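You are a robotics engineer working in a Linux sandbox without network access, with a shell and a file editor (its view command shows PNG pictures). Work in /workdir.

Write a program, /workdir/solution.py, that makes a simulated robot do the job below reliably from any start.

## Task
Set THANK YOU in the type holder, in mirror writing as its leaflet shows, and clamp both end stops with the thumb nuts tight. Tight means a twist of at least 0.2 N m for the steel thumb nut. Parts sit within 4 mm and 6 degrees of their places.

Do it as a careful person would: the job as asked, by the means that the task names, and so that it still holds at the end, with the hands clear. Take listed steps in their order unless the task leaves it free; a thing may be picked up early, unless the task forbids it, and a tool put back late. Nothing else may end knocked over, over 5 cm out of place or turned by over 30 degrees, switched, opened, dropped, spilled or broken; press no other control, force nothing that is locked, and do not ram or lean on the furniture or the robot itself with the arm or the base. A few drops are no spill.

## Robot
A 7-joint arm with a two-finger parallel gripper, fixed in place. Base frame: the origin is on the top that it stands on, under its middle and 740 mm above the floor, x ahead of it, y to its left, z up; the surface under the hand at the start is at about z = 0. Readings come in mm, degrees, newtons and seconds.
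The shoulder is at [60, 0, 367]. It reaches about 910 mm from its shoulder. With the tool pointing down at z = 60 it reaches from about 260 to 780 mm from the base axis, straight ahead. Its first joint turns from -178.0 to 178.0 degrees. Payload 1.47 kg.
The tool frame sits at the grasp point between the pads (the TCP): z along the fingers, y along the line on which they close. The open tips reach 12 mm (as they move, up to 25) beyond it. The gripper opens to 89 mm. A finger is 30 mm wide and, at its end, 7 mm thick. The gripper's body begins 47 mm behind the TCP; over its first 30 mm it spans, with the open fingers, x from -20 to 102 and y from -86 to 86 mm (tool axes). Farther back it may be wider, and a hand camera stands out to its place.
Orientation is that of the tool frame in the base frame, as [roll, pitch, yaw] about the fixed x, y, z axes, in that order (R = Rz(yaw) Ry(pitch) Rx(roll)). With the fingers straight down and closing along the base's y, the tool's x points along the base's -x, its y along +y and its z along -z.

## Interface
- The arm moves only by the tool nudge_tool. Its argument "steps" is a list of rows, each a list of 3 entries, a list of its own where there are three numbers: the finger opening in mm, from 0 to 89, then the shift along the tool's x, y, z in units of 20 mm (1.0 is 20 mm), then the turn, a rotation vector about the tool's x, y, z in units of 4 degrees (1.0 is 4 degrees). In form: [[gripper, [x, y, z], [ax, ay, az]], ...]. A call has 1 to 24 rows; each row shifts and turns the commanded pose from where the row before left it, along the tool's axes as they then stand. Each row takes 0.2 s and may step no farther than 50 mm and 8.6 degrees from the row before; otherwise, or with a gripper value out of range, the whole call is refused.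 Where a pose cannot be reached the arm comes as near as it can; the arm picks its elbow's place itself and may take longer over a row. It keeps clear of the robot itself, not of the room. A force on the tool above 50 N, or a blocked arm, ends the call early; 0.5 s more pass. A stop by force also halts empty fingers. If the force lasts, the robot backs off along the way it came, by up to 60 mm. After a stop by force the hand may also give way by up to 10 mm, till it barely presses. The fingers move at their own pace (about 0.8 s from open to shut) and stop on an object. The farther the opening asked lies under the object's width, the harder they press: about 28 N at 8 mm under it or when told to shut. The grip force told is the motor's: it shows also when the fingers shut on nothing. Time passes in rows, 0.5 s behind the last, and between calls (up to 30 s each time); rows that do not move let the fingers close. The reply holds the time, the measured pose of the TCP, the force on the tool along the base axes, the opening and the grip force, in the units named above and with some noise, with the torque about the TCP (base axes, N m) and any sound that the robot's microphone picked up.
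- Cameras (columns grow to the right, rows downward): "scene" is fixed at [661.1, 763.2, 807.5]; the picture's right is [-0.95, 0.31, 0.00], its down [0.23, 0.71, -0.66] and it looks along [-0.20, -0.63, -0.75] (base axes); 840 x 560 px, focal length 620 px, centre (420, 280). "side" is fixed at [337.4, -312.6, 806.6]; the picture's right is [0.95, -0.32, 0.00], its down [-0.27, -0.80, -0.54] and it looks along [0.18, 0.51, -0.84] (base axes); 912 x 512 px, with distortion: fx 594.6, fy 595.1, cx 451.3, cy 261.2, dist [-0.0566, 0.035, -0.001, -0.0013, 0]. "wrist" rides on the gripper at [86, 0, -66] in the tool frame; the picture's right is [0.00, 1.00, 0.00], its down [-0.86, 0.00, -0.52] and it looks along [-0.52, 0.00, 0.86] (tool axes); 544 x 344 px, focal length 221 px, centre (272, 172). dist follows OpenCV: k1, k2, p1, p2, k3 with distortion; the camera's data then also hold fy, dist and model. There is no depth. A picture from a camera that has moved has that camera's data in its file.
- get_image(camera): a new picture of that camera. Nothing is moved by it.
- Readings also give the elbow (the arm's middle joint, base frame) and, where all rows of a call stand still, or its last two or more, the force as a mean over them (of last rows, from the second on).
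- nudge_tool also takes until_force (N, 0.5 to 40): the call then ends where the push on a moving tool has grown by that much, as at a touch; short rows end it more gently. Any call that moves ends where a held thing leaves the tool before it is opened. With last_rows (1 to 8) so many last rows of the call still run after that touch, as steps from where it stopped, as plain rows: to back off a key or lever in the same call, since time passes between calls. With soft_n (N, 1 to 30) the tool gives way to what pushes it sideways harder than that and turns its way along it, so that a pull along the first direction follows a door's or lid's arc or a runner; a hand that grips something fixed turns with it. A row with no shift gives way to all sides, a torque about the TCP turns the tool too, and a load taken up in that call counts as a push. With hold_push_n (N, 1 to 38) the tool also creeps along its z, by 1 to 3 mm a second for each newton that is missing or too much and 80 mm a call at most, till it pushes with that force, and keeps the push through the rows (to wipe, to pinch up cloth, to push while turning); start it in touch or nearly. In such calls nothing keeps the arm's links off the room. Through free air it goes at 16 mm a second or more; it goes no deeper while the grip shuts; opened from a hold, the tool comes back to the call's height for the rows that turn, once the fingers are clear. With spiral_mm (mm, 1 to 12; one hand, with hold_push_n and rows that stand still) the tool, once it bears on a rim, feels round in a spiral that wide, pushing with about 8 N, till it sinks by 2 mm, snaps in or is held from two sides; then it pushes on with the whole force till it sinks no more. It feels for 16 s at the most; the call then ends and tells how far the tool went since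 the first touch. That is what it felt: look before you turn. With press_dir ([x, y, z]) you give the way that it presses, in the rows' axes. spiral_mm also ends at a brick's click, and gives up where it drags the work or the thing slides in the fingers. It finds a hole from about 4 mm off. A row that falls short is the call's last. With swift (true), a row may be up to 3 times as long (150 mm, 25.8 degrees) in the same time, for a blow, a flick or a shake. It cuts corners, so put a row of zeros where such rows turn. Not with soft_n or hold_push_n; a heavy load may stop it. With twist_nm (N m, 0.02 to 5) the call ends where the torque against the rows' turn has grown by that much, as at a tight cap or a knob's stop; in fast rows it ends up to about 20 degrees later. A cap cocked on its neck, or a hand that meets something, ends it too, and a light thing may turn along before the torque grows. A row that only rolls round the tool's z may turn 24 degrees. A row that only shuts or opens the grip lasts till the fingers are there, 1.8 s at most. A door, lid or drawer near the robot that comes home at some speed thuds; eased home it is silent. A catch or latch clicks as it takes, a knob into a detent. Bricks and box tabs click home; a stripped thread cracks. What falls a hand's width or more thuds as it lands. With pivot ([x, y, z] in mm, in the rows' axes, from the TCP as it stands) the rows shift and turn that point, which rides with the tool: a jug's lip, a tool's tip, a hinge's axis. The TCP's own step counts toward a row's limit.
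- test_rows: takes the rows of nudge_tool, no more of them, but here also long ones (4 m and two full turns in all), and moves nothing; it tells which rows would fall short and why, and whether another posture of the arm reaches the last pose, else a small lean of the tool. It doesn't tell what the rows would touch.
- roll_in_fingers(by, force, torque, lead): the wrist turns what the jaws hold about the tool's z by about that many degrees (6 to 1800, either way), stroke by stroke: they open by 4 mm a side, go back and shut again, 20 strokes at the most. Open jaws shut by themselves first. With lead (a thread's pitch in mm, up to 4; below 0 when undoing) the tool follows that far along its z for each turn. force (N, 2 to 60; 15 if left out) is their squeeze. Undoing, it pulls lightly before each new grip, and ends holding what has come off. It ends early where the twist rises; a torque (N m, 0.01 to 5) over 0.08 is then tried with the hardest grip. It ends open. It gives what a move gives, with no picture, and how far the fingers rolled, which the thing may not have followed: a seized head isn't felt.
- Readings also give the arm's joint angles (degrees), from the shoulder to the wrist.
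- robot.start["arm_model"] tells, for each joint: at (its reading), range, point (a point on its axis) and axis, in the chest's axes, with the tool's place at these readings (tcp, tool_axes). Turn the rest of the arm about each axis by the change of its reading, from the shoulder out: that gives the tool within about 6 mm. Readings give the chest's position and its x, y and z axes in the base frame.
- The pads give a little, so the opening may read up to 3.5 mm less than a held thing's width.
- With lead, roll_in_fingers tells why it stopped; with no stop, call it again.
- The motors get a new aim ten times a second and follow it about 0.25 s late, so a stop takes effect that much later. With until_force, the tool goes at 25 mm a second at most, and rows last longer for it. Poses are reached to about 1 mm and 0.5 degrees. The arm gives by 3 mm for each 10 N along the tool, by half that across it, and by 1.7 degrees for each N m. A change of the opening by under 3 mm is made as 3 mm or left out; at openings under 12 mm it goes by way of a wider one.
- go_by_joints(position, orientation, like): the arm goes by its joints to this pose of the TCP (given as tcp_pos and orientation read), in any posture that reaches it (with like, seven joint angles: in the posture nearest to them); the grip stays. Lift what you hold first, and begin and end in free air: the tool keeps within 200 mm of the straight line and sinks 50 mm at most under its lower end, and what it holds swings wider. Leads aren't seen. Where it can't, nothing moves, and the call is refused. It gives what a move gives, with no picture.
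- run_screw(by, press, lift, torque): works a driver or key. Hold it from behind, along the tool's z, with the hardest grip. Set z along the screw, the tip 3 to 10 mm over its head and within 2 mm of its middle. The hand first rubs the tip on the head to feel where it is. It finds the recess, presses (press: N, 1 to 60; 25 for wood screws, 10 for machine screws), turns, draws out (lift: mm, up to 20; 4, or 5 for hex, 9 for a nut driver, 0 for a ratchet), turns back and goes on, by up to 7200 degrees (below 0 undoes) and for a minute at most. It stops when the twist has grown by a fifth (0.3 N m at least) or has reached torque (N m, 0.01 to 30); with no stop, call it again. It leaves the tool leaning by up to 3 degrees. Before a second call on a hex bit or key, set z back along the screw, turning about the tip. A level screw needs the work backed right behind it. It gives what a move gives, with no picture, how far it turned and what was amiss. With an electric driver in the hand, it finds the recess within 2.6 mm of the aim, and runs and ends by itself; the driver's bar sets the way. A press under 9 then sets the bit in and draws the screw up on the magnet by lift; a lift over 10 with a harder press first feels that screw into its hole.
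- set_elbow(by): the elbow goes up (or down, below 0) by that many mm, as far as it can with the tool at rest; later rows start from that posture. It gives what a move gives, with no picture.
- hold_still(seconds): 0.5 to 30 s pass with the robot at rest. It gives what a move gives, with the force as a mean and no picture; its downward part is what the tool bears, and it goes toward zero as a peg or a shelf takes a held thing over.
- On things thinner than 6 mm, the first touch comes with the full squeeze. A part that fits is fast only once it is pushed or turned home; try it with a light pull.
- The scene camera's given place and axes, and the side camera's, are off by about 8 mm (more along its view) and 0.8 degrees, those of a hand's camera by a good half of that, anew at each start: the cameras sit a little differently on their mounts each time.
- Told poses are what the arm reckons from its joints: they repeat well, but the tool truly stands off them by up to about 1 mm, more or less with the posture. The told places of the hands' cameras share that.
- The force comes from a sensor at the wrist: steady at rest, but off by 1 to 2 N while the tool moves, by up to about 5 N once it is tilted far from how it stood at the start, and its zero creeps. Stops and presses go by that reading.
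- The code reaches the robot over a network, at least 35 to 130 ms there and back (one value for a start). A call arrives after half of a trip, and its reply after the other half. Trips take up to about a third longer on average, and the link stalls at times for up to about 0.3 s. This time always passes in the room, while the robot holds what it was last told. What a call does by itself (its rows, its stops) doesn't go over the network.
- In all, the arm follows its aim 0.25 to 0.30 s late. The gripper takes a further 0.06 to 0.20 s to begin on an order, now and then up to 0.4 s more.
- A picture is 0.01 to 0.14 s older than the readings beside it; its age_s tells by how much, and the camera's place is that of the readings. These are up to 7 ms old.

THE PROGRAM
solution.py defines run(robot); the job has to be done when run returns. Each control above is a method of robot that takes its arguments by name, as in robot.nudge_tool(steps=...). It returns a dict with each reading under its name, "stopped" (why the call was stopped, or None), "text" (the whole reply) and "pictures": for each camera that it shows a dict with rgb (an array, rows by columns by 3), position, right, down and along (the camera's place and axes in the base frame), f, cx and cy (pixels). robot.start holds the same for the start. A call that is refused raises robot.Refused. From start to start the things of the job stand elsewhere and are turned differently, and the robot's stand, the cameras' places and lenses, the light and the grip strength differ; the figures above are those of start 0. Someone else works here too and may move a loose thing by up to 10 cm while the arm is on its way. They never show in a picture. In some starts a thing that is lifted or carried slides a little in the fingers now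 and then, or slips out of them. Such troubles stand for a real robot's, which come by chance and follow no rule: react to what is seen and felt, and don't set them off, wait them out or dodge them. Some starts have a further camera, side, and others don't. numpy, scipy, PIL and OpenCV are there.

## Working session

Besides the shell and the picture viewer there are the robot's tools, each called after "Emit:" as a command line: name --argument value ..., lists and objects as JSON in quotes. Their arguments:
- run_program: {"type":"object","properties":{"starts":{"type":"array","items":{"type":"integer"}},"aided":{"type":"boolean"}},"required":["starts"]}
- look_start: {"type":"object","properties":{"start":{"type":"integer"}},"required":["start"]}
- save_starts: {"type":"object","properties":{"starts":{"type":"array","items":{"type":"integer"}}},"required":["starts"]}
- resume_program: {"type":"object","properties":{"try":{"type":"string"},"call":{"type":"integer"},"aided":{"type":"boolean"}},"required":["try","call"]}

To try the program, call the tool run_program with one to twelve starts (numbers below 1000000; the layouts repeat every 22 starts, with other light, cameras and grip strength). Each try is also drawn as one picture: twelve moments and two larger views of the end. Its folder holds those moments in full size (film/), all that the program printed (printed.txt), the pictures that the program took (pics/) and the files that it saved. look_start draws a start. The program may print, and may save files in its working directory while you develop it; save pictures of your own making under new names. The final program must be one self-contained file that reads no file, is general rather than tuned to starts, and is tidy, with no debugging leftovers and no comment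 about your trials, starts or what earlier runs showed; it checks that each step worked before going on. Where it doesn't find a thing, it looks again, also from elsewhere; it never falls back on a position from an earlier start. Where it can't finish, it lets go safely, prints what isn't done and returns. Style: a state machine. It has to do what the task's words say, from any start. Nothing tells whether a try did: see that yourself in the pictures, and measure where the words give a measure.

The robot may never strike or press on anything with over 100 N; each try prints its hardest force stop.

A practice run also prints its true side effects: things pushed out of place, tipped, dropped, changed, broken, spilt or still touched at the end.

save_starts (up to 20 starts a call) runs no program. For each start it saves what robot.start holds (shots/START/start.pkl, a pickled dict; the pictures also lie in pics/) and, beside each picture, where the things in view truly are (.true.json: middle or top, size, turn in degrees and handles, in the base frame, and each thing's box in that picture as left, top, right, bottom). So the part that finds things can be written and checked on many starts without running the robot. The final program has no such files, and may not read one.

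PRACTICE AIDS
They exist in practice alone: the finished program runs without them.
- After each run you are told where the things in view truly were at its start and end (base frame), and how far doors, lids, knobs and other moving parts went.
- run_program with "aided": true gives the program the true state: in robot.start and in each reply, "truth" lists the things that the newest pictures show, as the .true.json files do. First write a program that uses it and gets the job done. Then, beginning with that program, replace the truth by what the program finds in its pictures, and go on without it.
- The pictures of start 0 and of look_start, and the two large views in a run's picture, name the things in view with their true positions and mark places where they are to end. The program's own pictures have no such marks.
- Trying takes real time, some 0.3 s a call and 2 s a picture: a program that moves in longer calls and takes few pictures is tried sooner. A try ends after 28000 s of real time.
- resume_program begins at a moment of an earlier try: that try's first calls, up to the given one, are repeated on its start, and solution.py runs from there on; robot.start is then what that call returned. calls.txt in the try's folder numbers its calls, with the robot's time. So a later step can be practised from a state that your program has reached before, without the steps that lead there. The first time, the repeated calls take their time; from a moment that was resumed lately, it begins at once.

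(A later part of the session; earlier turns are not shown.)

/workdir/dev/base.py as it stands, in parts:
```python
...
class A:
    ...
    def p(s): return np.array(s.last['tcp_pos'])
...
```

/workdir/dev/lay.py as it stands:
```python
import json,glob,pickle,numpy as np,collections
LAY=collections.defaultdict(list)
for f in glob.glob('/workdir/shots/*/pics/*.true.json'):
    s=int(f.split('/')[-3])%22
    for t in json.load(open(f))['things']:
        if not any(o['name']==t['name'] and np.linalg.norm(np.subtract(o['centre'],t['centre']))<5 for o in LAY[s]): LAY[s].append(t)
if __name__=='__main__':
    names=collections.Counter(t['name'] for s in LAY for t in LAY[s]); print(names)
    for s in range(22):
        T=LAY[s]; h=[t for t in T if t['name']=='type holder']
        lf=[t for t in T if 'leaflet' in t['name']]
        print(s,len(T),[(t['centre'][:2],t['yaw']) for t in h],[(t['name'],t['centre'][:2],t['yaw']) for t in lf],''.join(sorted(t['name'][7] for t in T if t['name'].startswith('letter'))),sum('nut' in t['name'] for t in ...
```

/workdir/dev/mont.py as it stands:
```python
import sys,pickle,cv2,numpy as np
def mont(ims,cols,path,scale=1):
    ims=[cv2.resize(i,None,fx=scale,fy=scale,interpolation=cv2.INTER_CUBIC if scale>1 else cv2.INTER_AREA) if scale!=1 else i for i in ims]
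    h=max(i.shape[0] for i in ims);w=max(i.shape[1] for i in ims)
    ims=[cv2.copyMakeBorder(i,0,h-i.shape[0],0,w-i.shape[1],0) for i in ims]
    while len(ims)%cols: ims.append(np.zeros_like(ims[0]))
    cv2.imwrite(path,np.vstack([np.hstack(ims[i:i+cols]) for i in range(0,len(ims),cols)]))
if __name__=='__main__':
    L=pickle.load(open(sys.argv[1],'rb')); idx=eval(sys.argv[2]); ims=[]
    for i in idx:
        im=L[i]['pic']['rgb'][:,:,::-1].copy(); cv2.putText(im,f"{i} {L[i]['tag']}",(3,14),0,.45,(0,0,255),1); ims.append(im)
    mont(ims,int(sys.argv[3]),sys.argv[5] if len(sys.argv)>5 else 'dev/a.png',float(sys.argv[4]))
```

```bash
mkdir -p /workdir/dev/src; cd /workdir/dev/src; cat > 10_geometry.py <<'E'
"""Sets THANK YOU in the type holder and clamps the end stops. Units: mm, degrees, N."""
import itertools

import cv2
import numpy as np
from scipy.optimize import least_squares, minimize
from scipy.spatial.transform import Rotation

# ---------------------------------------------------------------- poses

X, Y, Z = np.eye(3)
norm = np.linalg.norm


def shift(*xyz):
    pose = np.eye(4)
    pose[:3, 3] = np.hstack(xyz)
    return pose


def turn(axis, degrees):
    x, y, z = axis
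    cross = np.array([[0, -z, y], [z, 0, -x], [-y, x, 0]])
    angle = np.radians(degrees)
    pose = np.eye(4)
    pose[:3, :3] += np.sin(angle) * cross + (1 - np.cos(angle)) * cross @ cross
    return pose


def flat(x, y, yaw=0.0, z=0.0):
    return shift(x, y, z) @ turn(Z, yaw)


def inverse(pose):
    back = np.eye(4)
    back[:3, :3] = pose[:3, :3].T
    back[:3, 3] = -pose[:3, 3] @ pose[:3, :3]
    return back


def apply(pose, points):
    return np.asarray(points, float) @ pose[:3, :3].T + pose[:3, 3]


def yaw_of(pose):
    return np.degrees(np.arctan2(pose[1, 0], pose[0, 0]))


def wrap(degrees, period=360):
    return (degrees + period / 2) % period - period / 2


def gap(a, b):
    """Level distance between two poses."""
    return norm(a[:2, 3] - b[:2, 3])


def turn_between(a, b):
    """Rotation vector from pose a to pose b, in degrees about a's axes."""
    return Rotation.from_matrix(a[:3, :3].T @ b[:3, :3]).as_rotvec(degrees=True)


def hand_down(heading, tilt=0.0):
    """Fingers down, camera side towards `heading`, fingers swung to that side by `tilt`."""
    return turn(Z, heading) @ turn(X, 180) @ turn(Y, tilt)


def grid(xs, ys, zs):
    return np.array(list(itertools.product(xs, ys, zs)), float)


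E
cat > 30_arm.py <<'E'
# ---------------------------------------------------------------- arm and room

SHOULDER = np.array([60.0, 0.0])
LEAFLET_WIDTH, LEAFLET_LENGTH, LEAFLET_SLOPE = 420, 297, 63


def block(pose, size, margin):
    """An obstacle: a box about `pose`, grown by `margin`."""
    return inverse(pose), np.array(size, float) / 2, margin


PLATE = block(shift(-2.5, 40, 85), (275, 350, 30), 4)
POLE = block(shift(-100, 170, 550), (0, 0, 900), 42)
COLUMN = block(shift(60, 0, 230), (0, 0, 260), 72)
TABLE = block(shift(0, 0, -500), (4000, 4000, 1000), 1.5)


def clear(points, blocks, radius=0.0):
    """True if balls of `radius` about the points stay out of all blocks."""
    for frame, half, margin in blocks:
        outside = np.maximum(abs(apply(frame, points)) - half, 0)
        if (outside ** 2).sum(1).min() < (margin + radius) ** 2:
            return False
    return True


def finger_reach(opening):
    """How far the finger tips stand beyond the TCP."""
    return np.interp(opening, (0, 12, 24, 37, 55, 70, 89), (24.5, 25.5, 25.6, 24.6, 22.1, 18.9, 12.5))


def hand_pieces(opening):
    """The hand as convex clouds of points in the tool frame; the first four are the fingers."""
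    tip, pad, knuckle = finger_reach(opening), opening / 2, 58 + opening / 3
    across = np.linspace(-15, 15, 5)
    ends, roots, links = [], [], []
    for side in (np.array([1, 1, 1]), np.array([1, -1, 1])):
        ends.append(grid(across, (pad, pad + 7), np.linspace(tip, tip - 17, 3)) * side)
        roots.append(grid(across, (pad, pad + 14), np.linspace(tip - 19, tip - 40, 3)) * side)
        spine = [(pad + 16, tip - 33), (pad + 4, tip - 45), (pad / 2 + 31, -20), (pad / 3 + 46, -30),
                 (knuckle - 2, -40), (knuckle, -50), (knuckle, -70), (10, -60)]
        links.append(np.array([(x, y, z) for x in (-8, 8) for y, z in spine]) * side)
    body = np.vstack([grid((-half, 0, half), (-50, -25, 0, 25, 50), (z,))
                      for half, z in ((21, -47), (26, -70), (31, -100), (38, -140), (38, -200))])
    box = grid((-58, -33), (-17, 0, 17), (-85, -108, -130))
    camera = np.vstack([grid((72, 87, 103), (-16, 0, 16), (-61, -80, -100)), grid((55,), (0,), (-115,))])
    return ends + roots + links + [body, box, camera]


class Kinematics:
    def __init__(self, start):
        model, chest = start["arm_model"], np.array(start["chest position"])
        self.at = np.array(model["at"])
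        self.low, self.high = np.array(model["range"]).T + np.array([[6.0], [-6.0]])
        self.points = np.array(model["point"]) + chest
        self.axes = np.array(model["axis"]) / norm(model["axis"], axis=1, keepdims=True)
        self.tool = shift(np.array(model["tcp"]) + chest)
        self.tool[:3, :3] = np.array(model["tool_axes"]).T

    def forward(self, joints):
        """The tool's pose, and a point on and the direction of each joint's axis."""
        pose, points, axes = np.eye(4), [], []
        for point, axis, angle in zip(self.points, self.axes, joints - self.at):
            points.append(apply(pose, point))
            axes.append(pose[:3, :3] @ axis)
            step = turn(axis, angle)
            step[:3, 3] = point - step[:3, :3] @ point
            pose = pose @ step
        return pose @ self.tool, np.array(points), np.array(axes)

    def solve(self, goal, near=None):
        """Joint angles for a tool pose, with the elbow up; None if there are none."""
        wrist = apply(goal, -250 * Z)
        if norm(wrist - self.points[1]) > 740:
            return None
        joints = near
        if near is None:
            bearing = np.degrees(np.arctan2(wrist[1], wrist[0] - SHOULDER[0]))
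            joints = np.array([bearing, 20, 0, 115, 0, 45, wrap(bearing - yaw_of(goal))])
        freedom = np.array([1, 1, 0.3, 1, 1, 1, 1])
        for _ in range(40):
            pose, points, axes = self.forward(joints)
            twist = pose[:3, :3] @ np.radians(turn_between(pose, goal))
            error = np.r_[goal[:3, 3] - pose[:3, 3], 200 * twist]
            if norm(error) < 0.5:
                joints = np.r_[joints[:6], wrap(joints[6])]
                return joints if (joints > self.low).all() and (joints < self.high).all() else None
            jacobian = np.vstack([np.cross(axes, pose[:3, 3] - points).T, 200 * axes.T]) * freedom
            step = freedom * (jacobian.T @ np.linalg.solve(jacobian @ jacobian.T + 60 * np.eye(6), error))
            joints = joints + np.degrees(step) * min(1, 0.4 / abs(step).max())
        return None

    def links(self, joints):
        """Points along the forearm and the wrist."""
        pose, points, _ = self.forward(joints)
        return np.vstack([np.linspace(points[3], points[5], 5), apply(pose, [-220 * Z, -280 * Z])])


E
cat > /workdir/dev/build.py <<'E'
import glob,sys
def build(extra=(),out='/workdir/dev/sol.py',upto='99'):
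    s=''.join(open(f).read() for f in sorted(glob.glob('/workdir/dev/src/*.py')) if f.split('/')[-1][:2]<=upto)
    s=s.rstrip('\n')+'\n'
    for e in extra: s+='\n\n'+open('/workdir/dev/'+e).read()
    open(out,'w').write(s)
if __name__=='__main__':
    build()
    if len(sys.argv)>1: build([e for e in sys.argv[1:] if e!='-'],'/workdir/solution.py')
E
cd /workdir; python3 dev/build.py; cat > dev/t3.py <<'E'
import sys,pickle,time; sys.path.insert(0,'/workdir/dev')
from sol import *
np.set_printoptions(precision=1,suppress=True,linewidth=200)
st=pickle.load(open('/workdir/shots/0/start.pkl','rb')); print(st.keys())
K=Kinematics(st)
t=time.time()
for r in (150,180,200,250,400,600,700,715,730,760,800,830):
    print(r,[ (tl,K.solve(shift(60+r,0,35)@hand_down(0,tl))) for tl in (-30,0,30)])
print(time.time()-t)
for r in (120,150,200,250,750,800):
    print(r,[ (tl,K.solve(shift(60+r,0,35)@hand_down(45,tl))) for tl in (-30,-15,30,45)])
E
python3 dev/t3.py
```

```text
dict_keys(['stopped', 'text', 'clock', 'tcp_pos', 'orientation', 'wrist_force', 'ft_torque', 'gripper_width', 'grasp_force', 'joint angles', 'elbow', 'chest position', 'chest axes', 'pictures', 'arm_model'])
150 [(-30, array([  0. ,  17.5,   0. , 163.9,   0. ,  28.6,  -0. ])), (0, None), (30, None)]
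180 [(-30, array([  0. ,  19.4,   0. , 158.3,   0. ,  32.2,   0. ])), (0, None), (30, None)]
200 [(-30, array([  0. ,  20.9,   0. , 154.6,   0. ,  34.5,   0. ])), (0, None), (30, None)]
250 [(-30, array([  0. ,  25. ,   0. , 144.9,   0. ,  40.1,   0. ])), (0, array([ -0. ,  17.4,   0. , 169.4,  -0. ,  -6.8,   0. ])), (30, array([ -0. ,  54.8,   0. , 174.5,   0. , -79.2,   0. ]))]
400 [(-30, array([ -0. ,  40.7,  -0. , 111.8,   0. ,  57.5,   0. ])), (0, array([ -0. ,  27.5,   0. , 141.4,   0. ,  11.1,  -0. ])), (30, array([ -0. ,  39. ,   0. , 156.1,   0. , -45.1,   0. ]))]
600 [(-30, None), (0, array([-0. , 50.5, -0. , 93.3,  0. , 36.1,  0. ])), (30, array([ -0. ,  47.9,   0. , 118.1,   0. , -16. ,  -0. ]))]
700 [(-30, None), (0, array([ 0. , 72.6, -0. , 50.7, -0. , 56.7,  0. ])), (30, array([-0. , 58.9,  0. , 92.3,  0. , -1.2, -0. ]))]
715 [(-30, None), (0, array([ 0. , 80.2, -0. , 36.4, -0. , 63.4,  0. ])), (30, array([-0. , 61. ,  0. , 87.7,  0. ,  1.3, -0. ]))]
730 [(-30, None), (0, None), (30, array([-0. , 63.3,  0. , 82.7,  0. ,  3.9, -0. ]))]
760 [(-30, None), (0, None), (30, array([ 0. , 68.7, -0. , 71.5,  0. ,  9.8,  0. ]))]
800 [(-30, None), (0, None), (30, array([ 0. , 79.4, -0. , 50.2,  0. , 20.4,  0. ]))]
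830 [(-30, None), (0, None), (30, None)]
0.06246185302734375
120 [(-30, array([ 14.2,  15.6,  -2.2, 170.4, -38.8,  24.8,   6.6])), (-15, array([ -7.3,  13.4,  -2.8, 174.3, -84.8,  11.6,  30.6])), (30, None), (45, array([-68.4,  27.3,   3.2, 173.7,  92.4,  40.1, 149.5]))]
150 [(-30, array([ 13.7,  16.8,  -2.1, 165.8, -35.1,  27.5,   2.1])), (-15, array([ -2.9,  13.3,  -4.1, 172. , -69.6,  11.5,  18.2])), (30, None), (45, array([-57.2,  26.2,   3.2, 172.3, 100. ,  43.7, 153.5]))]
200 [(-30, array([ 12.6,  19.7,  -1.9, 157.6, -30.9,  31.9,  -3.8])), (-15, array([  2.2,  14.7,  -4.2, 166.7, -48. ,  13.3,   1.1])), (30, None), (45, array([-43. ,  24.7,   3.5, 168.7, 108.5,  46.3, 161.4]))]
250 [(-30, array([ 11.7,  23.4,  -1.8, 148.8, -27.7,  36.3,  -8.5])), (-15, array([  3.7,  17.6,  -2.9, 159.2, -34.7,  16.9,  -9.7])), (30, None), (45, array([-33.7,  24.5,   4.1, 163.4, 113.1,  46. , 168.8]))]
750 [(-30, None), (-15, None), (30, array([ -6.7,  71.6,   4.8,  60.2,  34.6,  33.5, -77.7])), (45, array([ -11. ,   71. ,    9.1,   65. ,   61.9,   30.9, -106.2]))]
800 [(-30, None), (-15, None), (30, None), (45, array([ -8.5,  88.1,   7. ,  34.3,  48.2,  39.6, -88.3]))]
```

```bash
cd /workdir/dev/src; sed -i 's/np.array(model\["range"\]).T + np.array(\[\[6.0\], \[-6.0\]\])/np.array(model["range"]).T + np.outer((1, -1), JOINT_RESERVE)/; s/^LEAFLET_WIDTH, LEAFLET_LENGTH, LEAFLET_SLOPE = 420, 297, 63/JOINT_RESERVE = (5, 5, 5, 2.5, 5, 5, 10)/' 30_arm.py
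cat > 40_view.py <<'E'
# ---------------------------------------------------------------- pictures

TABLE_COLOUR = np.array([115.0, 140.0, 122.0])


def balanced(rgb):
    """The picture with its colours scaled so that the green table always looks the same."""
    rgb = rgb.astype(np.float32)
    pixels = cv2.blur(rgb, (5, 5))[::3, ::3].reshape(-1, 3)
    red, green, blue = pixels.T
    table = pixels[(red < 0.91 * green) & (blue < green) & (blue > 0.7 * green) & (green > 50)]
    if len(table) < 100:
        return rgb
    colour = np.median(table / table[:, 1:2], axis=0) * np.median(table[:, 1])
    return rgb * (TABLE_COLOUR / colour).astype(np.float32)


class View:
    """A picture, its camera, and what kind of surface each pixel shows."""

    def __init__(self, picture, mount=np.zeros(6)):
        left, _, right = np.linalg.svd(np.array([picture["right"], picture["down"], picture["along"]]).T)
        self.told = shift(picture["position"])
        self.told[:3, :3] = left @ right
        self.focal, self.middle = picture["f"], np.array([picture["cx"], picture["cy"]]) - 0.5
        self.remount(mount)
        self.rgb = balanced(picture["rgb"])
        red, green, blue = cv2.GaussianBlur(self.rgb, (0, 0), 1.0).transpose(2, 0, 1)
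        self.brass = (blue < 0.68 * red - 4) & (red > 0.85 * green)
        self.table = (red < 0.9 * green) & (blue < 0.97 * green) & (blue > 0.7 * green) & (green > 48)
        self.black = (green < 62) & ~self.brass & ~self.table
        self.grey = ~(self.brass | self.table | self.black) & (red > 0.93 * green)
        self.usable = np.ones(red.shape, bool)

    def remount(self, mount):
        """Corrects the told camera pose by a shift and a rotation vector in its own axes."""
        correction = shift(mount[:3])
        correction[:3, :3] = Rotation.from_rotvec(mount[3:], degrees=True).as_matrix()
        self.pose = self.told @ correction
        self.place = self.pose[:3, 3]

    def project(self, points):
        local = (np.asarray(points, float) - self.place) @ self.pose[:3, :3]
        return local[..., :2] / np.maximum(local[..., 2:], 1) * self.focal + self.middle

    def point_at(self, pixel, height):
        ray = self.pose[:3, :3] @ np.r_[(np.asarray(pixel) - self.middle) / self.focal, 1]
        return self.place + ray * (height - self.place[2]) / min(ray[2], -0.01)

    def sample(self, layer, points):
        """A layer's values at world points; 0 outside the picture and behind the hand."""
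        column, row = np.moveaxis(np.rint(self.project(points)).astype(int), -1, 0)
        inside = (column >= 0) & (column < layer.shape[1]) & (row >= 0) & (row < layer.shape[0])
        row, column = row * inside, column * inside
        return layer[row, column] * (inside & self.usable[row, column])

    def mask(self, points, grow=0):
        """The pixels within the outline of a convex cloud of points."""
        image = np.zeros(self.usable.shape, np.uint8)
        hull = cv2.convexHull(np.rint(self.project(points)).clip(-9000, 9000).astype(np.int32))
        cv2.fillConvexPoly(image, hull, 1)
        if grow:
            cv2.polylines(image, [hull], True, 1, 2 * grow)
        return image > 0


def best_poses(score, guesses, count, steps):
    """Refines the best few (x, y, yaw) guesses; gives the best pose and its score."""
    scores = np.concatenate([score(chunk) for chunk in np.array_split(guesses, len(guesses) // 4000 + 1)])
    found = guesses[np.argsort(-scores)[:count]]
    around = grid(*[(0, -1, 1)] * 3)
    for scale in (1, 1, 0.5, 0.5, 0.5, 0.25, 0.25, 0.25, 0.12, 0.12):
        tries = found[:, None] + around * steps * scale
        scores = score(tries.reshape(-1, 3)).reshape(len(found), -1)
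        found = tries[np.arange(len(found)), scores.argmax(1)]
    return flat(*found[scores.max(1).argmax()]), scores.max()


def placed(guesses, points):
    """Model points in the world, for each (x, y, yaw) guess."""
    x, y, yaw = guesses.T[:, :, None]
    cos, sin = np.cos(np.radians(yaw)), np.sin(np.radians(yaw))
    a, b, c = points.T
    return np.stack(np.broadcast_arrays(x + cos * a - sin * b, y + sin * a + cos * b, c), -1)


def pale_shape_score(views, inside, outside):
    """Scores guesses of a pale thing: `inside` points pale and `outside` points on bare table."""
    def score(guesses):
        inner, outer = placed(guesses, inside), placed(guesses, outside)
        pale = sum(v.sample(v.grey, inner).mean(1) - v.sample(v.table, inner).mean(1) for v in views)
        bare = sum(v.sample(v.table, outer).mean(1) for v in views)
        return np.maximum(pale, 0) * bare / len(views) ** 2
    return score


# The leaflet's frame lies in the middle of its lower edge, with x towards its back.
LEAFLET_SIZE = (297, 420)
LEAFLET_FACE = turn(Y, -63)


def find_leaflet(views, near=None):
    length, width = LEAFLET_SIZE
    sides = np.array([-1, 1]) * width / 2
    inside = apply(LEAFLET_FACE, grid((6, 20, 70, 150, length - 15), np.linspace(*sides * 0.96, 7), (0,)))
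    outside = np.vstack([grid((-6, -20, -45), np.linspace(*sides * 1.15, 9), (0,)),
                         grid((3, 12), np.r_[sides * 1.08, sides * 1.2], (0,))])
    if near is None:
        guesses = grid(np.arange(-300, 900, 25), np.arange(-800, 800, 25), np.arange(-180, 180, 8))
        away = guesses[:, :2] - SHOULDER
        facing = abs(wrap(guesses[:, 2] - np.degrees(np.arctan2(away[:, 1], away[:, 0])))) < 80
        guesses = guesses[facing & (norm(away, axis=1) > 280) & (norm(away, axis=1) < 850)]
    else:
        guesses = np.r_[near[:2, 3], yaw_of(near)] + grid((-20, 0, 20), (-20, 0, 20), (-3, 0, 3))
    return best_poses(pale_shape_score(views, inside, outside), guesses, 30, (12, 12, 4))


E
cd /workdir; python3 dev/build.py; cat > dev/t4.py <<'E'
import sys,pickle,time,glob; sys.path.insert(0,'/workdir/dev')
from sol import *
from lay import LAY
from mont import mont
np.set_printoptions(precision=1,suppress=True,linewidth=200)
ims=[];LF={}
for s in sorted(int(x.split('/')[1]) for x in glob.glob('shots/*/start.pkl')):
    st=pickle.load(open(f'/workdir/shots/{s}/start.pkl','rb')); t=time.time()
    v=View(st['pictures']['scene']); p,sc=find_leaflet([v])
    lf=[t for t in LAY[s%22] if 'leaflet' in t['name']]
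    e=None
    if lf:
        T=flat(*lf[0]['centre'][:2],lf[0]['yaw']+90)@shift(-96,0,0); d=inverse(T)@p; e=np.r_[d[:2,3],yaw_of(d)]; LF[s%22]=T
    else: LF.setdefault(s%22,p)
    print(s,p[:2,3],round(yaw_of(p)),round(sc,2),e,round(time.time()-t,1))
    im=np.zeros(v.rgb.shape,np.uint8); im[v.table]=(0,150,0); im[v.brass]=(0,200,255); im[v.grey]=(200,200,200); im[v.black]=(120,0,0)
    cv2.polylines(im,[v.project(apply(p@LEAFLET_FACE,[(0,-210,0),(297,-210,0),(297,210,0),(0,210,0)])).astype(np.int32)],True,(0,0,255),2); ims.append(im)
mont(ims[:24],4,'dev/a.png',.55); pickle.dump(LF,open('dev/leaf.pkl','wb'))
E
python3 dev/t4.py
```

```text
0 [619. -62.] -42 1.0 None 0.3
1 [475. 325.] 1 0.97 [ 9.8 -9.5  0. ] 0.3
2 [470. 444.] 2 0.97 None 0.3
3 [428. 318.] -1 1.0 [ 26.5 -14.4   1. ] 0.3
4 [ 256. -444.] -90 1.0 [11.9 -4.5 -1. ] 0.4
5 [544. -44.] -48 0.97 [ -4.4 -13.4   1. ] 0.3
6 [407. 412.] -2 1.0 None 0.3
7 [460. 225.] -4 0.92 None 0.4
8 [407.4 427.4] -2 0.94 [-13.6  -1.5  -1.5] 0.3
9 [451.4 287. ] 0 1.0 [-22.3  16.1  -0.5] 0.3
10 [475. 269.] 2 0.94 [  1.5 -12.7  -0. ] 0.3
11 [569.  -3.] -47 0.97 [-17.6  27.7  -1. ] 0.3
12 [469. 356.] 4 1.0 None 0.4
13 [469. 325.] -3 1.0 [-7.3 36.4 -1. ] 0.3
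14 [475.  314.4] 0 1.0 [15.1  6.9 -1.5] 0.4
15 [597. -91.] -46 0.97 [ 16.6 -14.8   1. ] 0.3
16 [463. 362.] 0 0.94 [0. 0. 0.] 0.4
17 [428. 405.] 2 1.0 None 0.3
18 [438. 325.] 0 0.97 None 0.4
19 [625. -32.] -48 1.0 [18.6 -8.2  1. ] 0.3
20 [400. 394.] 2 0.97 None 0.4
21 [456. 364.] 2 1.0 [-12.2  -4.2  -0. ] 0.3
22 [641. -50.] -42 1.0 None 0.3
43 [469. 370.] 2 0.94 [ 1.   1.3 -0. ] 0.3
1000 [464. 306.] 2 1.0 [-8.2 24.7 -0. ] 0.3
1001 [563. -37.] -46 0.94 [ 2.7 -0.2  0.5] 0.3
2013 [556. -25.] -46 0.97 [-10.8   3.1   0. ] 0.3
3001 [469. 275.] 2 1.0 [-4.9  3.8  1. ] 0.3
4005 [466. 335.] 0 0.81 [ 1.   0.7 -1. ] 0.3
5002 [431. 419.] 0 0.97 [10.2 -9.5  1. ] 0.3
6003 [625. -19.] -49 1.0 [8.8 0.3 0. ] 0.4
7007 [545.6 -81. ] -44 0.89 [ 22.2 -43.3   2. ] 0.3
```

View /workdir/dev/a.png

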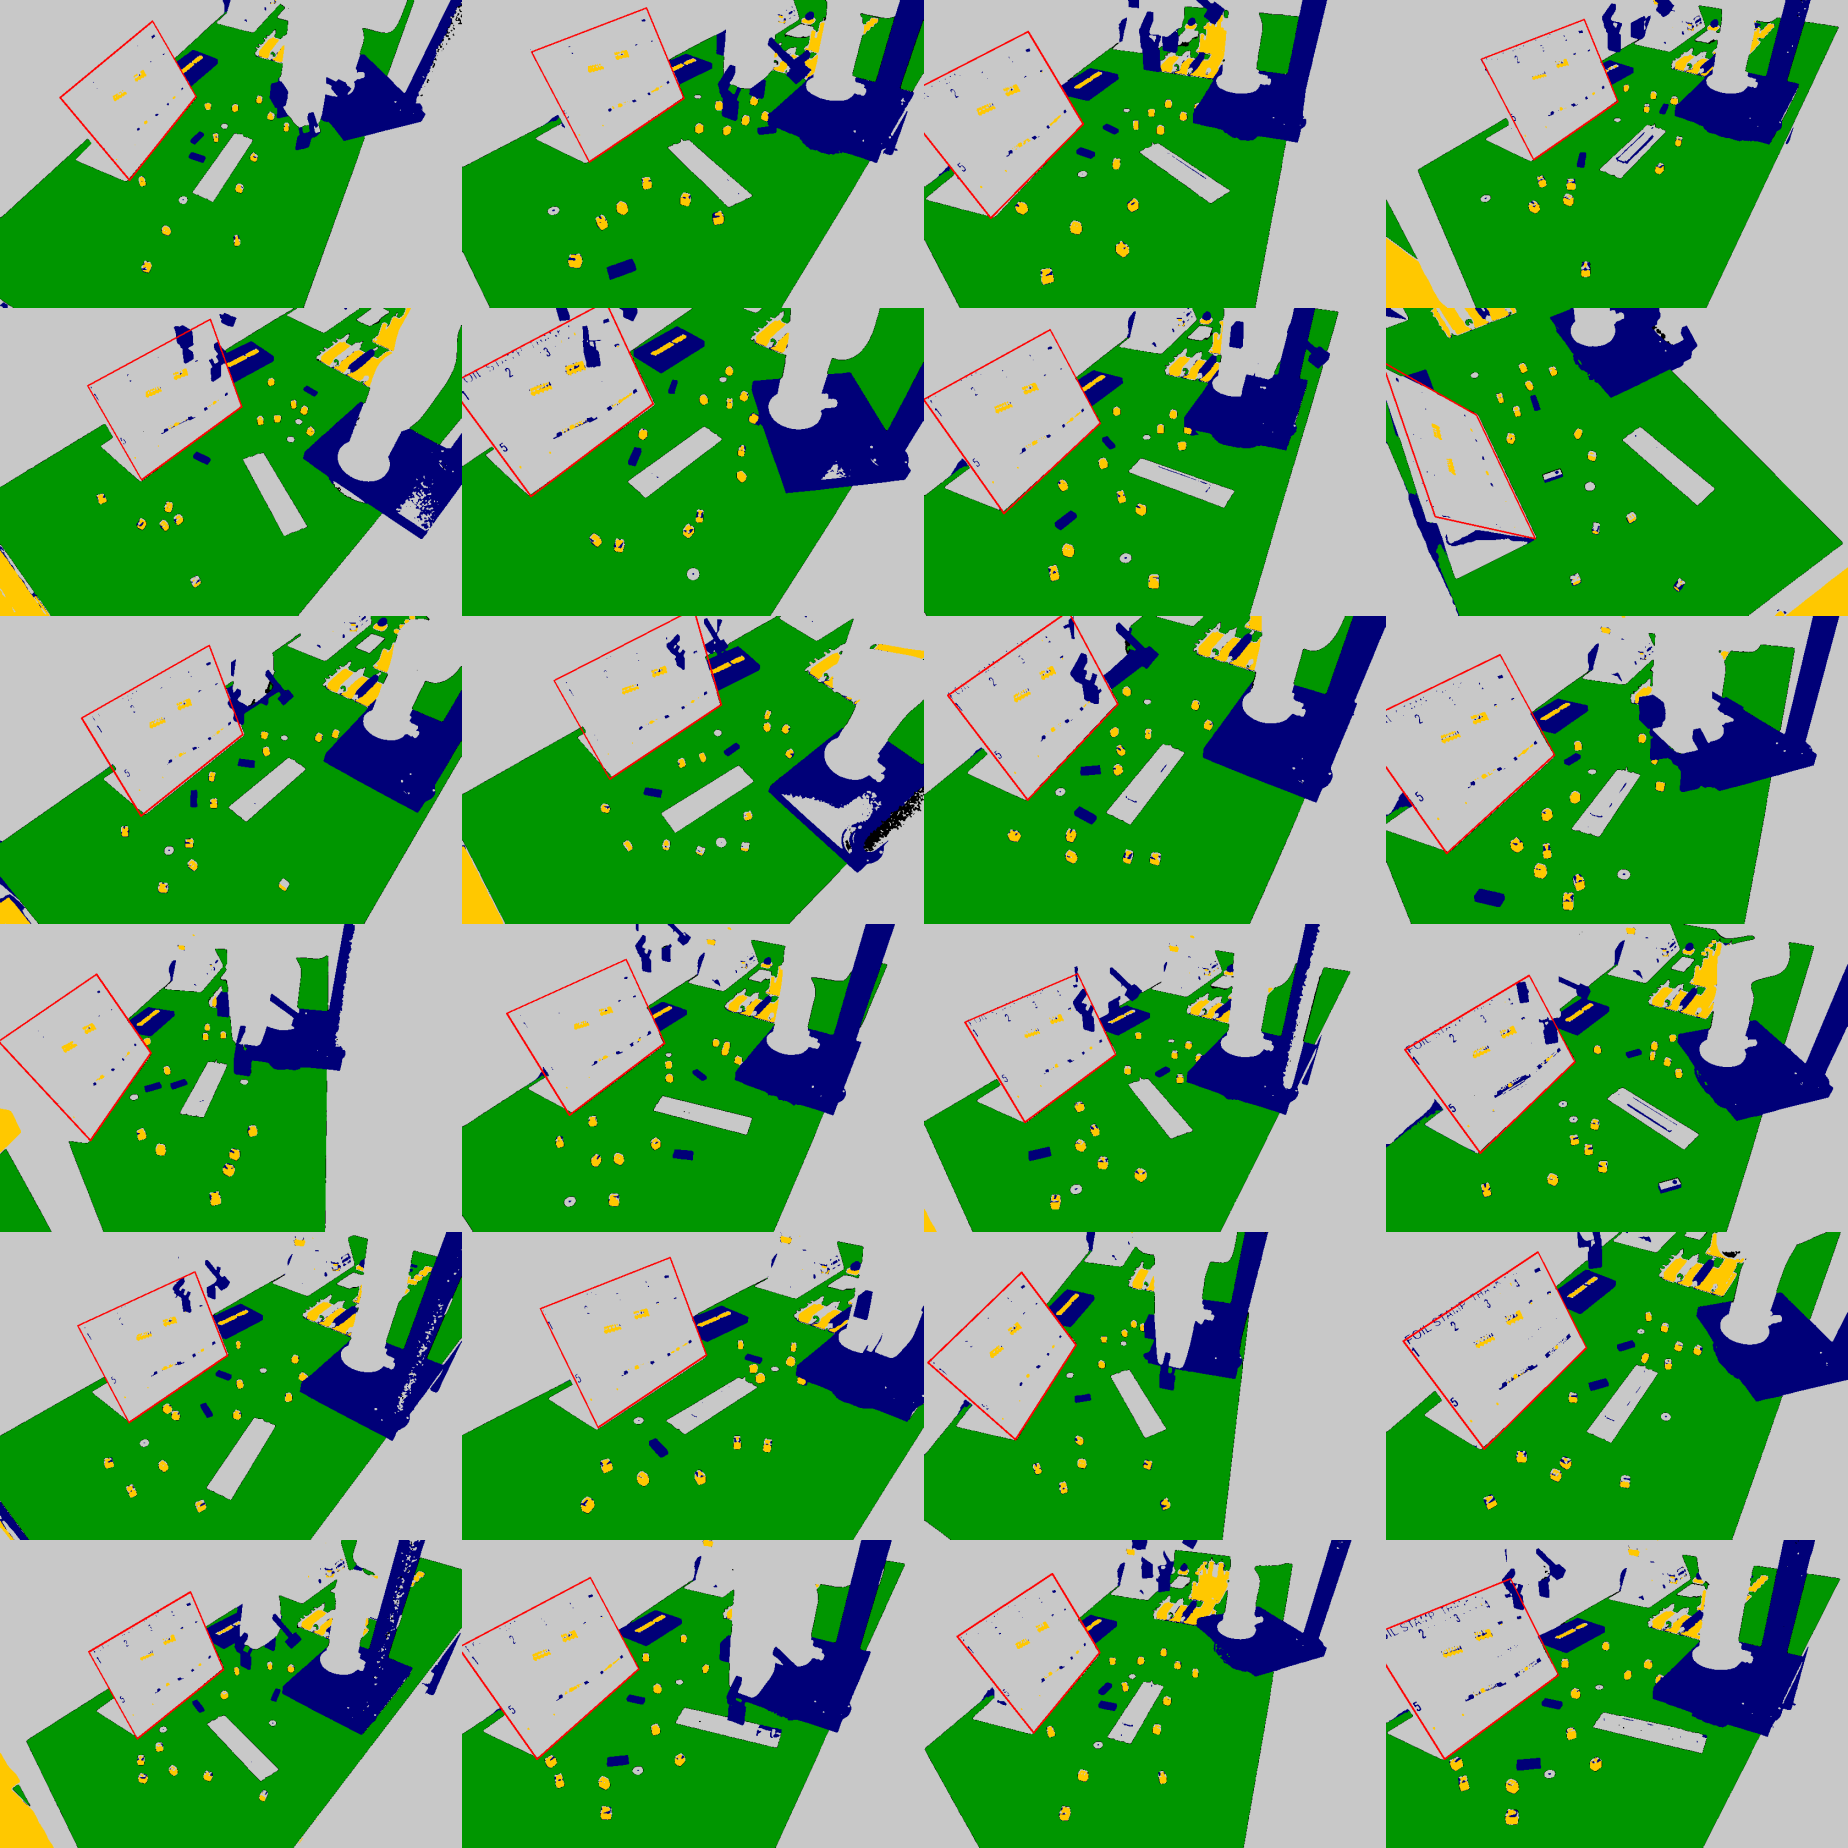

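```bash
cd /workdir/dev/src; cat > 20_parts.py <<'E'
# ---------------------------------------------------------------- the things of the job

# A part's frame lies in its middle: x along the channel, y towards the top of the letter, z up.
LETTER_WIDTHS = dict(T=16, H=16, A=18, N=16, K=18, Y=17, O=18, U=16, E=16, R=17, V=18)
SIZES = {name: (width, 21, 23) for name, width in LETTER_WIDTHS.items()}
SIZES.update(space=(14, 21, 19), stop=(52, 21, 15), nut=(26, 26, 13))
STOP_HOLE = 12

# The holder's frame lies on the table under its middle, with x along the channel.
HOLDER_SIZE = (265, 68, 12)
CHANNEL_LENGTH, CHANNEL_FLOOR, WALL_TOP, WALLS_WIDTH = 150.6, 20, 27, 33.6
STUD_X, STUD_TOP = 114.7, 37


def jobs():
    """(part, its place in the holder's frame), in the leaflet's order. The line runs right to left."""
    line = ["T", "H", "A", "N", "K", "space", "Y", "O", "U"]
    play = 0.2
    edge = (sum(SIZES[name][0] + play for name in line) - play) / 2
    for name in line:
        width, _, height = SIZES[name]
        yield name, shift(edge - width / 2, 0, CHANNEL_FLOOR + height / 2)
        edge -= width + play
    for end in (0, 180):
        yield "stop", turn(Z, end) @ shift(STUD_X - STOP_HOLE, 0, HOLDER_SIZE[2] + SIZES["stop"][2] / 2)
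    for end in (0, 180):
        yield "nut", turn(Z, end) @ shift(STUD_X, 0, HOLDER_SIZE[2] + SIZES["stop"][2] + SIZES["nut"][2] / 2)


def corners(name):
    return grid(*[(-side / 2, side / 2) for side in SIZES[name]])


class Thing:
    """A loose thing; its name is None until it has been seen from close by."""

    def __init__(self, name, pose):
        self.name, self.pose = name, pose
        self.looks = 0


E
cat > 60_robot.py <<'E'
# ---------------------------------------------------------------- moving

class Stuck(Exception):
    """The job cannot go on."""


class Arm:
    """The robot's controls, and the search for clear ways."""

    CAMERA = np.array([86.0, 0.0, -66.0])

    def __init__(self, robot):
        self.robot = robot
        self.kinematics = Kinematics(robot.start)
        self.mount = np.zeros(6)
        self.load = np.empty((0, 3))
        self.read(robot.start)
        self.opening = min(self.width, 89)
        self.aim = self.pose

    def read(self, reply):
        self.pose = shift(reply["tcp_pos"])
        self.pose[:3, :3] = Rotation.from_euler("xyz", reply["orientation"], degrees=True).as_matrix()
        self.joints = np.array(reply["joint angles"])
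        self.width = reply["gripper_width"]
        self.force = np.array(reply["wrist_force"])
        self.stopped = reply["stopped"]
        return reply

    def rows(self, rows, **options):
        self.read(self.robot.nudge_tool(steps=rows, **options))

    def grip(self, opening):
        self.opening = opening
        self.rows([[opening, [0, 0, 0], [0, 0, 0]]])

    def slide(self, goal, step=20.0, **options):
        """A straight move from the commanded pose; False if it was stopped."""
        way, twist = goal[:3, 3] - self.aim[:3, 3], turn_between(self.aim, goal)
        count = int(max(1, np.ceil(norm(way) / step), np.ceil(norm(twist) / 6)))
        rows = []
        for i in range(count):
            axes = self.aim[:3, :3] @ Rotation.from_rotvec(twist * i / count, degrees=True).as_matrix()
            rows.append([self.opening, (way @ axes / count / 20).tolist(), (twist / count / 4).tolist()])
        for first in range(0, count, 24):
            self.rows(rows[first:first + 24], **options)
            if self.stopped:
                self.aim = self.pose
                return False
        self.aim = goal
        return True

    def look(self):
        view = View(self.robot.get_image(camera="wrist")["pictures"]["wrist"], self.mount)
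        for piece in hand_pieces(self.width)[:6]:
            view.usable &= ~view.mask(apply(self.pose, piece), 5 if self.mount.any() else 14)
        return view

    def fits(self, pose, joints, blocks, opening, slack=0.0):
        """True if hand and forearm are clear of the blocks in this posture."""
        return (clear(apply(pose, np.vstack(hand_pieces(opening))), blocks + STAND, slack)
                and clear(self.kinematics.links(joints), blocks + [POLE, TABLE], 48))

    def posture(self, poses, blocks, opening):
        """Joint angles for the first of these poses, if all of them can be reached and are clear."""
        first = joints = None
        for pose in poses:
            if not clear(apply(pose, np.vstack(hand_pieces(opening))), blocks + STAND):
                return None
            joints = self.kinematics.solve(pose, joints)
            if joints is None or not clear(self.kinematics.links(joints), blocks + [POLE, TABLE], 48):
                return None
            first = joints if first is None else first
        return first

    def effort(self, joints):
        """How long the way to this posture is."""
        return norm((joints - self.joints) * (1.5, 1.5, 1, 1, 0.7, 0.7, 0.45))

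    def leg(self, start, end, blocks):
        """Stops along a straight way in joint space, or None if that way isn't clear."""
        count = int(norm((end - start) * (3, 3, 3, 2, 1, 1, 0.7)) / 9) + 2
        opening = self.width
        track = []
        for i, joints in enumerate(np.linspace(start, end, count + 1)[1:-1]):
            pose = self.kinematics.forward(joints)[0]
            slack = min(8, 3 * i, 3 * (count - 2 - i))
            if not self.fits(pose, joints, blocks, opening, slack):
                return None
            if len(self.load) and not clear(apply(pose, self.load), blocks + STAND, slack):
                return None
            track.append(pose[:3, 3])
        ends = [self.kinematics.forward(joints)[0][:3, 3] for joints in (start, end)]
        middle = track[len(track) // 2]
        if norm(middle - np.mean(ends, axis=0)) < 130 and middle[2] > min(ends[0][2], ends[1][2]) - 30:
            return [end]
        half = (start + end) / 2
        first, second = self.leg(start, half, blocks), self.leg(half, end, blocks)
        return first and second and first + second

    def raised(self, joints, height, blocks):
        """A posture about above the given one that a clear leg leads to."""
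        pose = self.kinematics.forward(joints)[0]
        if pose[2, 3] >= height:
            return joints
        outward = np.r_[pose[:2, 3] - SHOULDER, 0] / norm(pose[:2, 3] - SHOULDER)
        for out in (0, -40, 40, -90, 90, -160):
            above = self.kinematics.solve(shift(out * outward + (height - pose[2, 3]) * Z) @ pose, joints)
            if above is not None and abs(above[6] - joints[6]) < 90 and self.leg(joints, above, blocks):
                return above
        return None

    def route(self, joints, blocks):
        for height in (0, 115, 150, 220, 320):
            vias = [self.raised(self.joints, height, blocks), self.raised(joints, height, blocks)]
            if vias[0] is None or vias[1] is None:
                continue
            stops = [self.joints, *vias, joints]
            legs = [self.leg(a, b, blocks) for a, b in zip(stops, stops[1:]) if a is not b]
            if all(legs):
                return sum(legs, [])
        return None

    def travel(self, goal, joints, blocks):
        """Goes to a pose in the given posture by a clear way; False if it didn't get there."""
        stops = self.route(joints, blocks)
        for stop in stops or ():
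            pose = goal if stop is stops[-1] else self.kinematics.forward(stop)[0]
            angles = Rotation.from_matrix(pose[:3, :3]).as_euler("xyz", degrees=True)
            try:
                self.read(self.robot.go_by_joints(position=pose[:3, 3].tolist(), orientation=angles.tolist(),
                                                  like=stop.tolist()))
            except self.robot.Refused:
                return False
            self.aim = self.pose.copy()
            if self.stopped:
                return False
            self.aim[:3, 3] = pose[:3, 3]
        return stops is not None

    def viewpoints(self, target, distance, blocks, headings=range(0, 360, 30)):
        """Clear poses that show a point in the upper middle of the picture, best first."""
        found = []
        for heading, tilt in itertools.product(headings, (10, -15, 30, 50)):
            axes = hand_down(heading, tilt)
            ray = apply(axes @ turn(Y, -18), Z)
            camera = target - distance * ray
            if not clear(np.linspace(camera, target, 25), [PLATE], 12):
                continue
            pose = shift(camera - apply(axes, self.CAMERA)) @ axes
            joints = self.posture([pose], blocks, self.width)
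            if joints is not None:
                found.append((self.effort(joints) + 4 * abs(tilt - 10), pose, joints))
        return [entry[1:] for entry in sorted(found, key=lambda entry: entry[0])]


E
python3 - <<'E'
p='/workdir/dev/src/30_arm.py'; s=open(p).read()
s=s.replace("1.5)\n\n\ndef clear","1.5)\nSTAND = [PLATE, POLE, COLUMN, TABLE]\n\n\ndef clear")
s=s.replace('''def hand_pieces(opening):
    """The hand as convex clouds of points in the tool frame; the first four are the fingers."""
''','''@functools.lru_cache(maxsize=None)
def hand_pieces(opening):
    """The hand as convex clouds of points in the tool frame; the first six are the fingers."""
''')
open(p,'w').write(s)
p='/workdir/dev/src/10_geometry.py'; s=open(p).read()
s=s.replace("import itertools","import functools\nimport itertools"); open(p,'w').write(s)
E
cat > 65_room.py <<'E'
class Room:
    """What is known of the table."""

    def __init__(self):
        self.leaflet = None
        self.holder = None
        self.things = []
        self.built = []

    def blocks(self, without=None, holder=True):
        """All obstacles but the robot's stand."""
        length, width = LEAFLET_SIZE
        found = [block(self.leaflet @ LEAFLET_FACE @ shift(length / 2, 0, -15), (length, width, 30), 12),
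                 block(self.leaflet @ shift(700, 0, 500), (1000, 4000, 2000), 5)]
        for thing in self.things:
            if thing.name is None:
                found.append(block(flat(*thing.pose[:2, 3]), (0, 0, 10), 21))
            elif thing is not without:
                found.append(block(thing.pose, SIZES[thing.name], 2))
        if self.holder is not None and holder:
            found.append(block(self.holder @ shift(0, 0, HOLDER_SIZE[2] / 2), HOLDER_SIZE, 2))
            found.append(block(self.holder, (CHANNEL_LENGTH, WALLS_WIDTH, 2 * WALL_TOP), 2))
            found += [block(self.holder @ shift(x, 0, 0), (6, 6, 2 * STUD_TOP), 3) for x in (-STUD_X, STUD_X)]
            found += [block(self.holder @ place, SIZES[name], 2) for name, place in self.built]
        return found


E
cat > /workdir/dev/x_data.py <<'E'
import pickle
LOG=[]
class Tap:
    def __init__(s,r): s.r=r; s.start=r.start; s.Refused=r.Refused; s.last=r.start; s.tag=''
    def __getattr__(s,n):
        def f(**k):
            r=getattr(s.r,n)(**k)
            if n=='get_image':
                LOG.append(dict(pic=dict(r['pictures'][k['camera']]),truth=r.get('truth'),tag=s.tag,cam=k['camera'],st={a:b for a,b in s.last.items() if a not in('pictures','truth','arm_model')})); s.truth=r.get('truth')
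            elif 'tcp_pos' in r: s.last=r
            return r
        return f
def short(n):
    return n[7].upper() if n.startswith('letter') else 'stop' if 'stop' in n else 'nut' if 'nut' in n else 'space' if 'space' in n else 'holder' if 'holder' in n else None
def run(robot):
    robot=Tap(robot); arm=Arm(robot); room=Room(); T=[]
    def note(tr):
        for t in tr:
            n=short(t['name'])
            if n=='holder': room.holder=flat(*t['centre'][:2],t['yaw'])
            elif n and not any(x.name==n and norm(x.pose[:2,3]-t['centre'][:2])<8 for x in room.things):
                if n not in('stop','nut'): room.things=[x for x in room.things if x.name!=n]
                room.things.append(Thing(n,flat(*t['centre'][:2],t['yaw'],SIZES[n][2]/2)))
    scene=View(robot.start['pictures']['scene']); room.leaflet,sc=find_leaflet([scene]); note(robot.start['truth'])
    arm.opening=37; arm.slide(shift(0,0,max(0,330-arm.pose[2,3]))@arm.pose,40); arm.grip(37)
    mid=apply(room.leaflet,96*X)[:2]-SHOULDER; b0=np.degrees(np.arctan2(mid[1],mid[0]))
    bs=b0+np.linspace(-62,62,5)
    if abs(bs[0]-arm.joints[0])>abs(bs[-1]-arm.joints[0]): bs=bs[::-1]
    for b in bs:
        side=-90 if b>b0 else 90
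        pose=shift(*SHOULDER,0)@turn(Z,b)@shift(420,0,330)@hand_down(side,18); q=arm.posture([pose],room.blocks(),37)
        ok=q is not None and arm.travel(pose,q,room.blocks()); print('survey',b,ok,q,arm.joints); robot.tag='survey'; arm.look(); note(robot.truth)
    h=room.holder
    for x,hd,d in ((0,90,200),(0,270,200),(-80,180,150),(80,0,150),(0,45,260),(0,225,260),(0,135,170),(0,315,170)):
        vp=arm.viewpoints(apply(h,(x,0,12)),d,room.blocks(),[yaw_of(h)+hd])
        if vp and arm.travel(*vp[0],room.blocks()): robot.tag=f'holder{x}_{hd}'; arm.look(); note(robot.truth)
    for th in sorted(room.things,key=lambda t:np.arctan2(t.pose[1,3],t.pose[0,3]-60)):
        for k,d in enumerate((180,125,125)):
            vp=arm.viewpoints(th.pose[:3,3],d,room.blocks())
            if k==2: vp=[v for v in vp if 80<abs(wrap(yaw_of(v[0])-yaw_of(arm.pose)))]
            for pose,q in vp[:3]:
                if arm.travel(pose,q,room.blocks()): break
                print('no travel',th.name,arm.stopped)
            else: print('no view',th.name,d); continue
            if abs(q-arm.joints).max()>8: print('posture',q.round(),arm.joints)
            robot.tag=f'{th.name}{d}'; arm.look(); note(robot.truth)
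    arm.slide(shift(0,0,60)@arm.pose)
    pickle.dump(LOG,open('log.pkl','wb'))
E
cd /workdir; python3 dev/build.py x_data.py; python3 -c "import ast;ast.parse(open('solution.py').read())"
```

```text
(no output)
```

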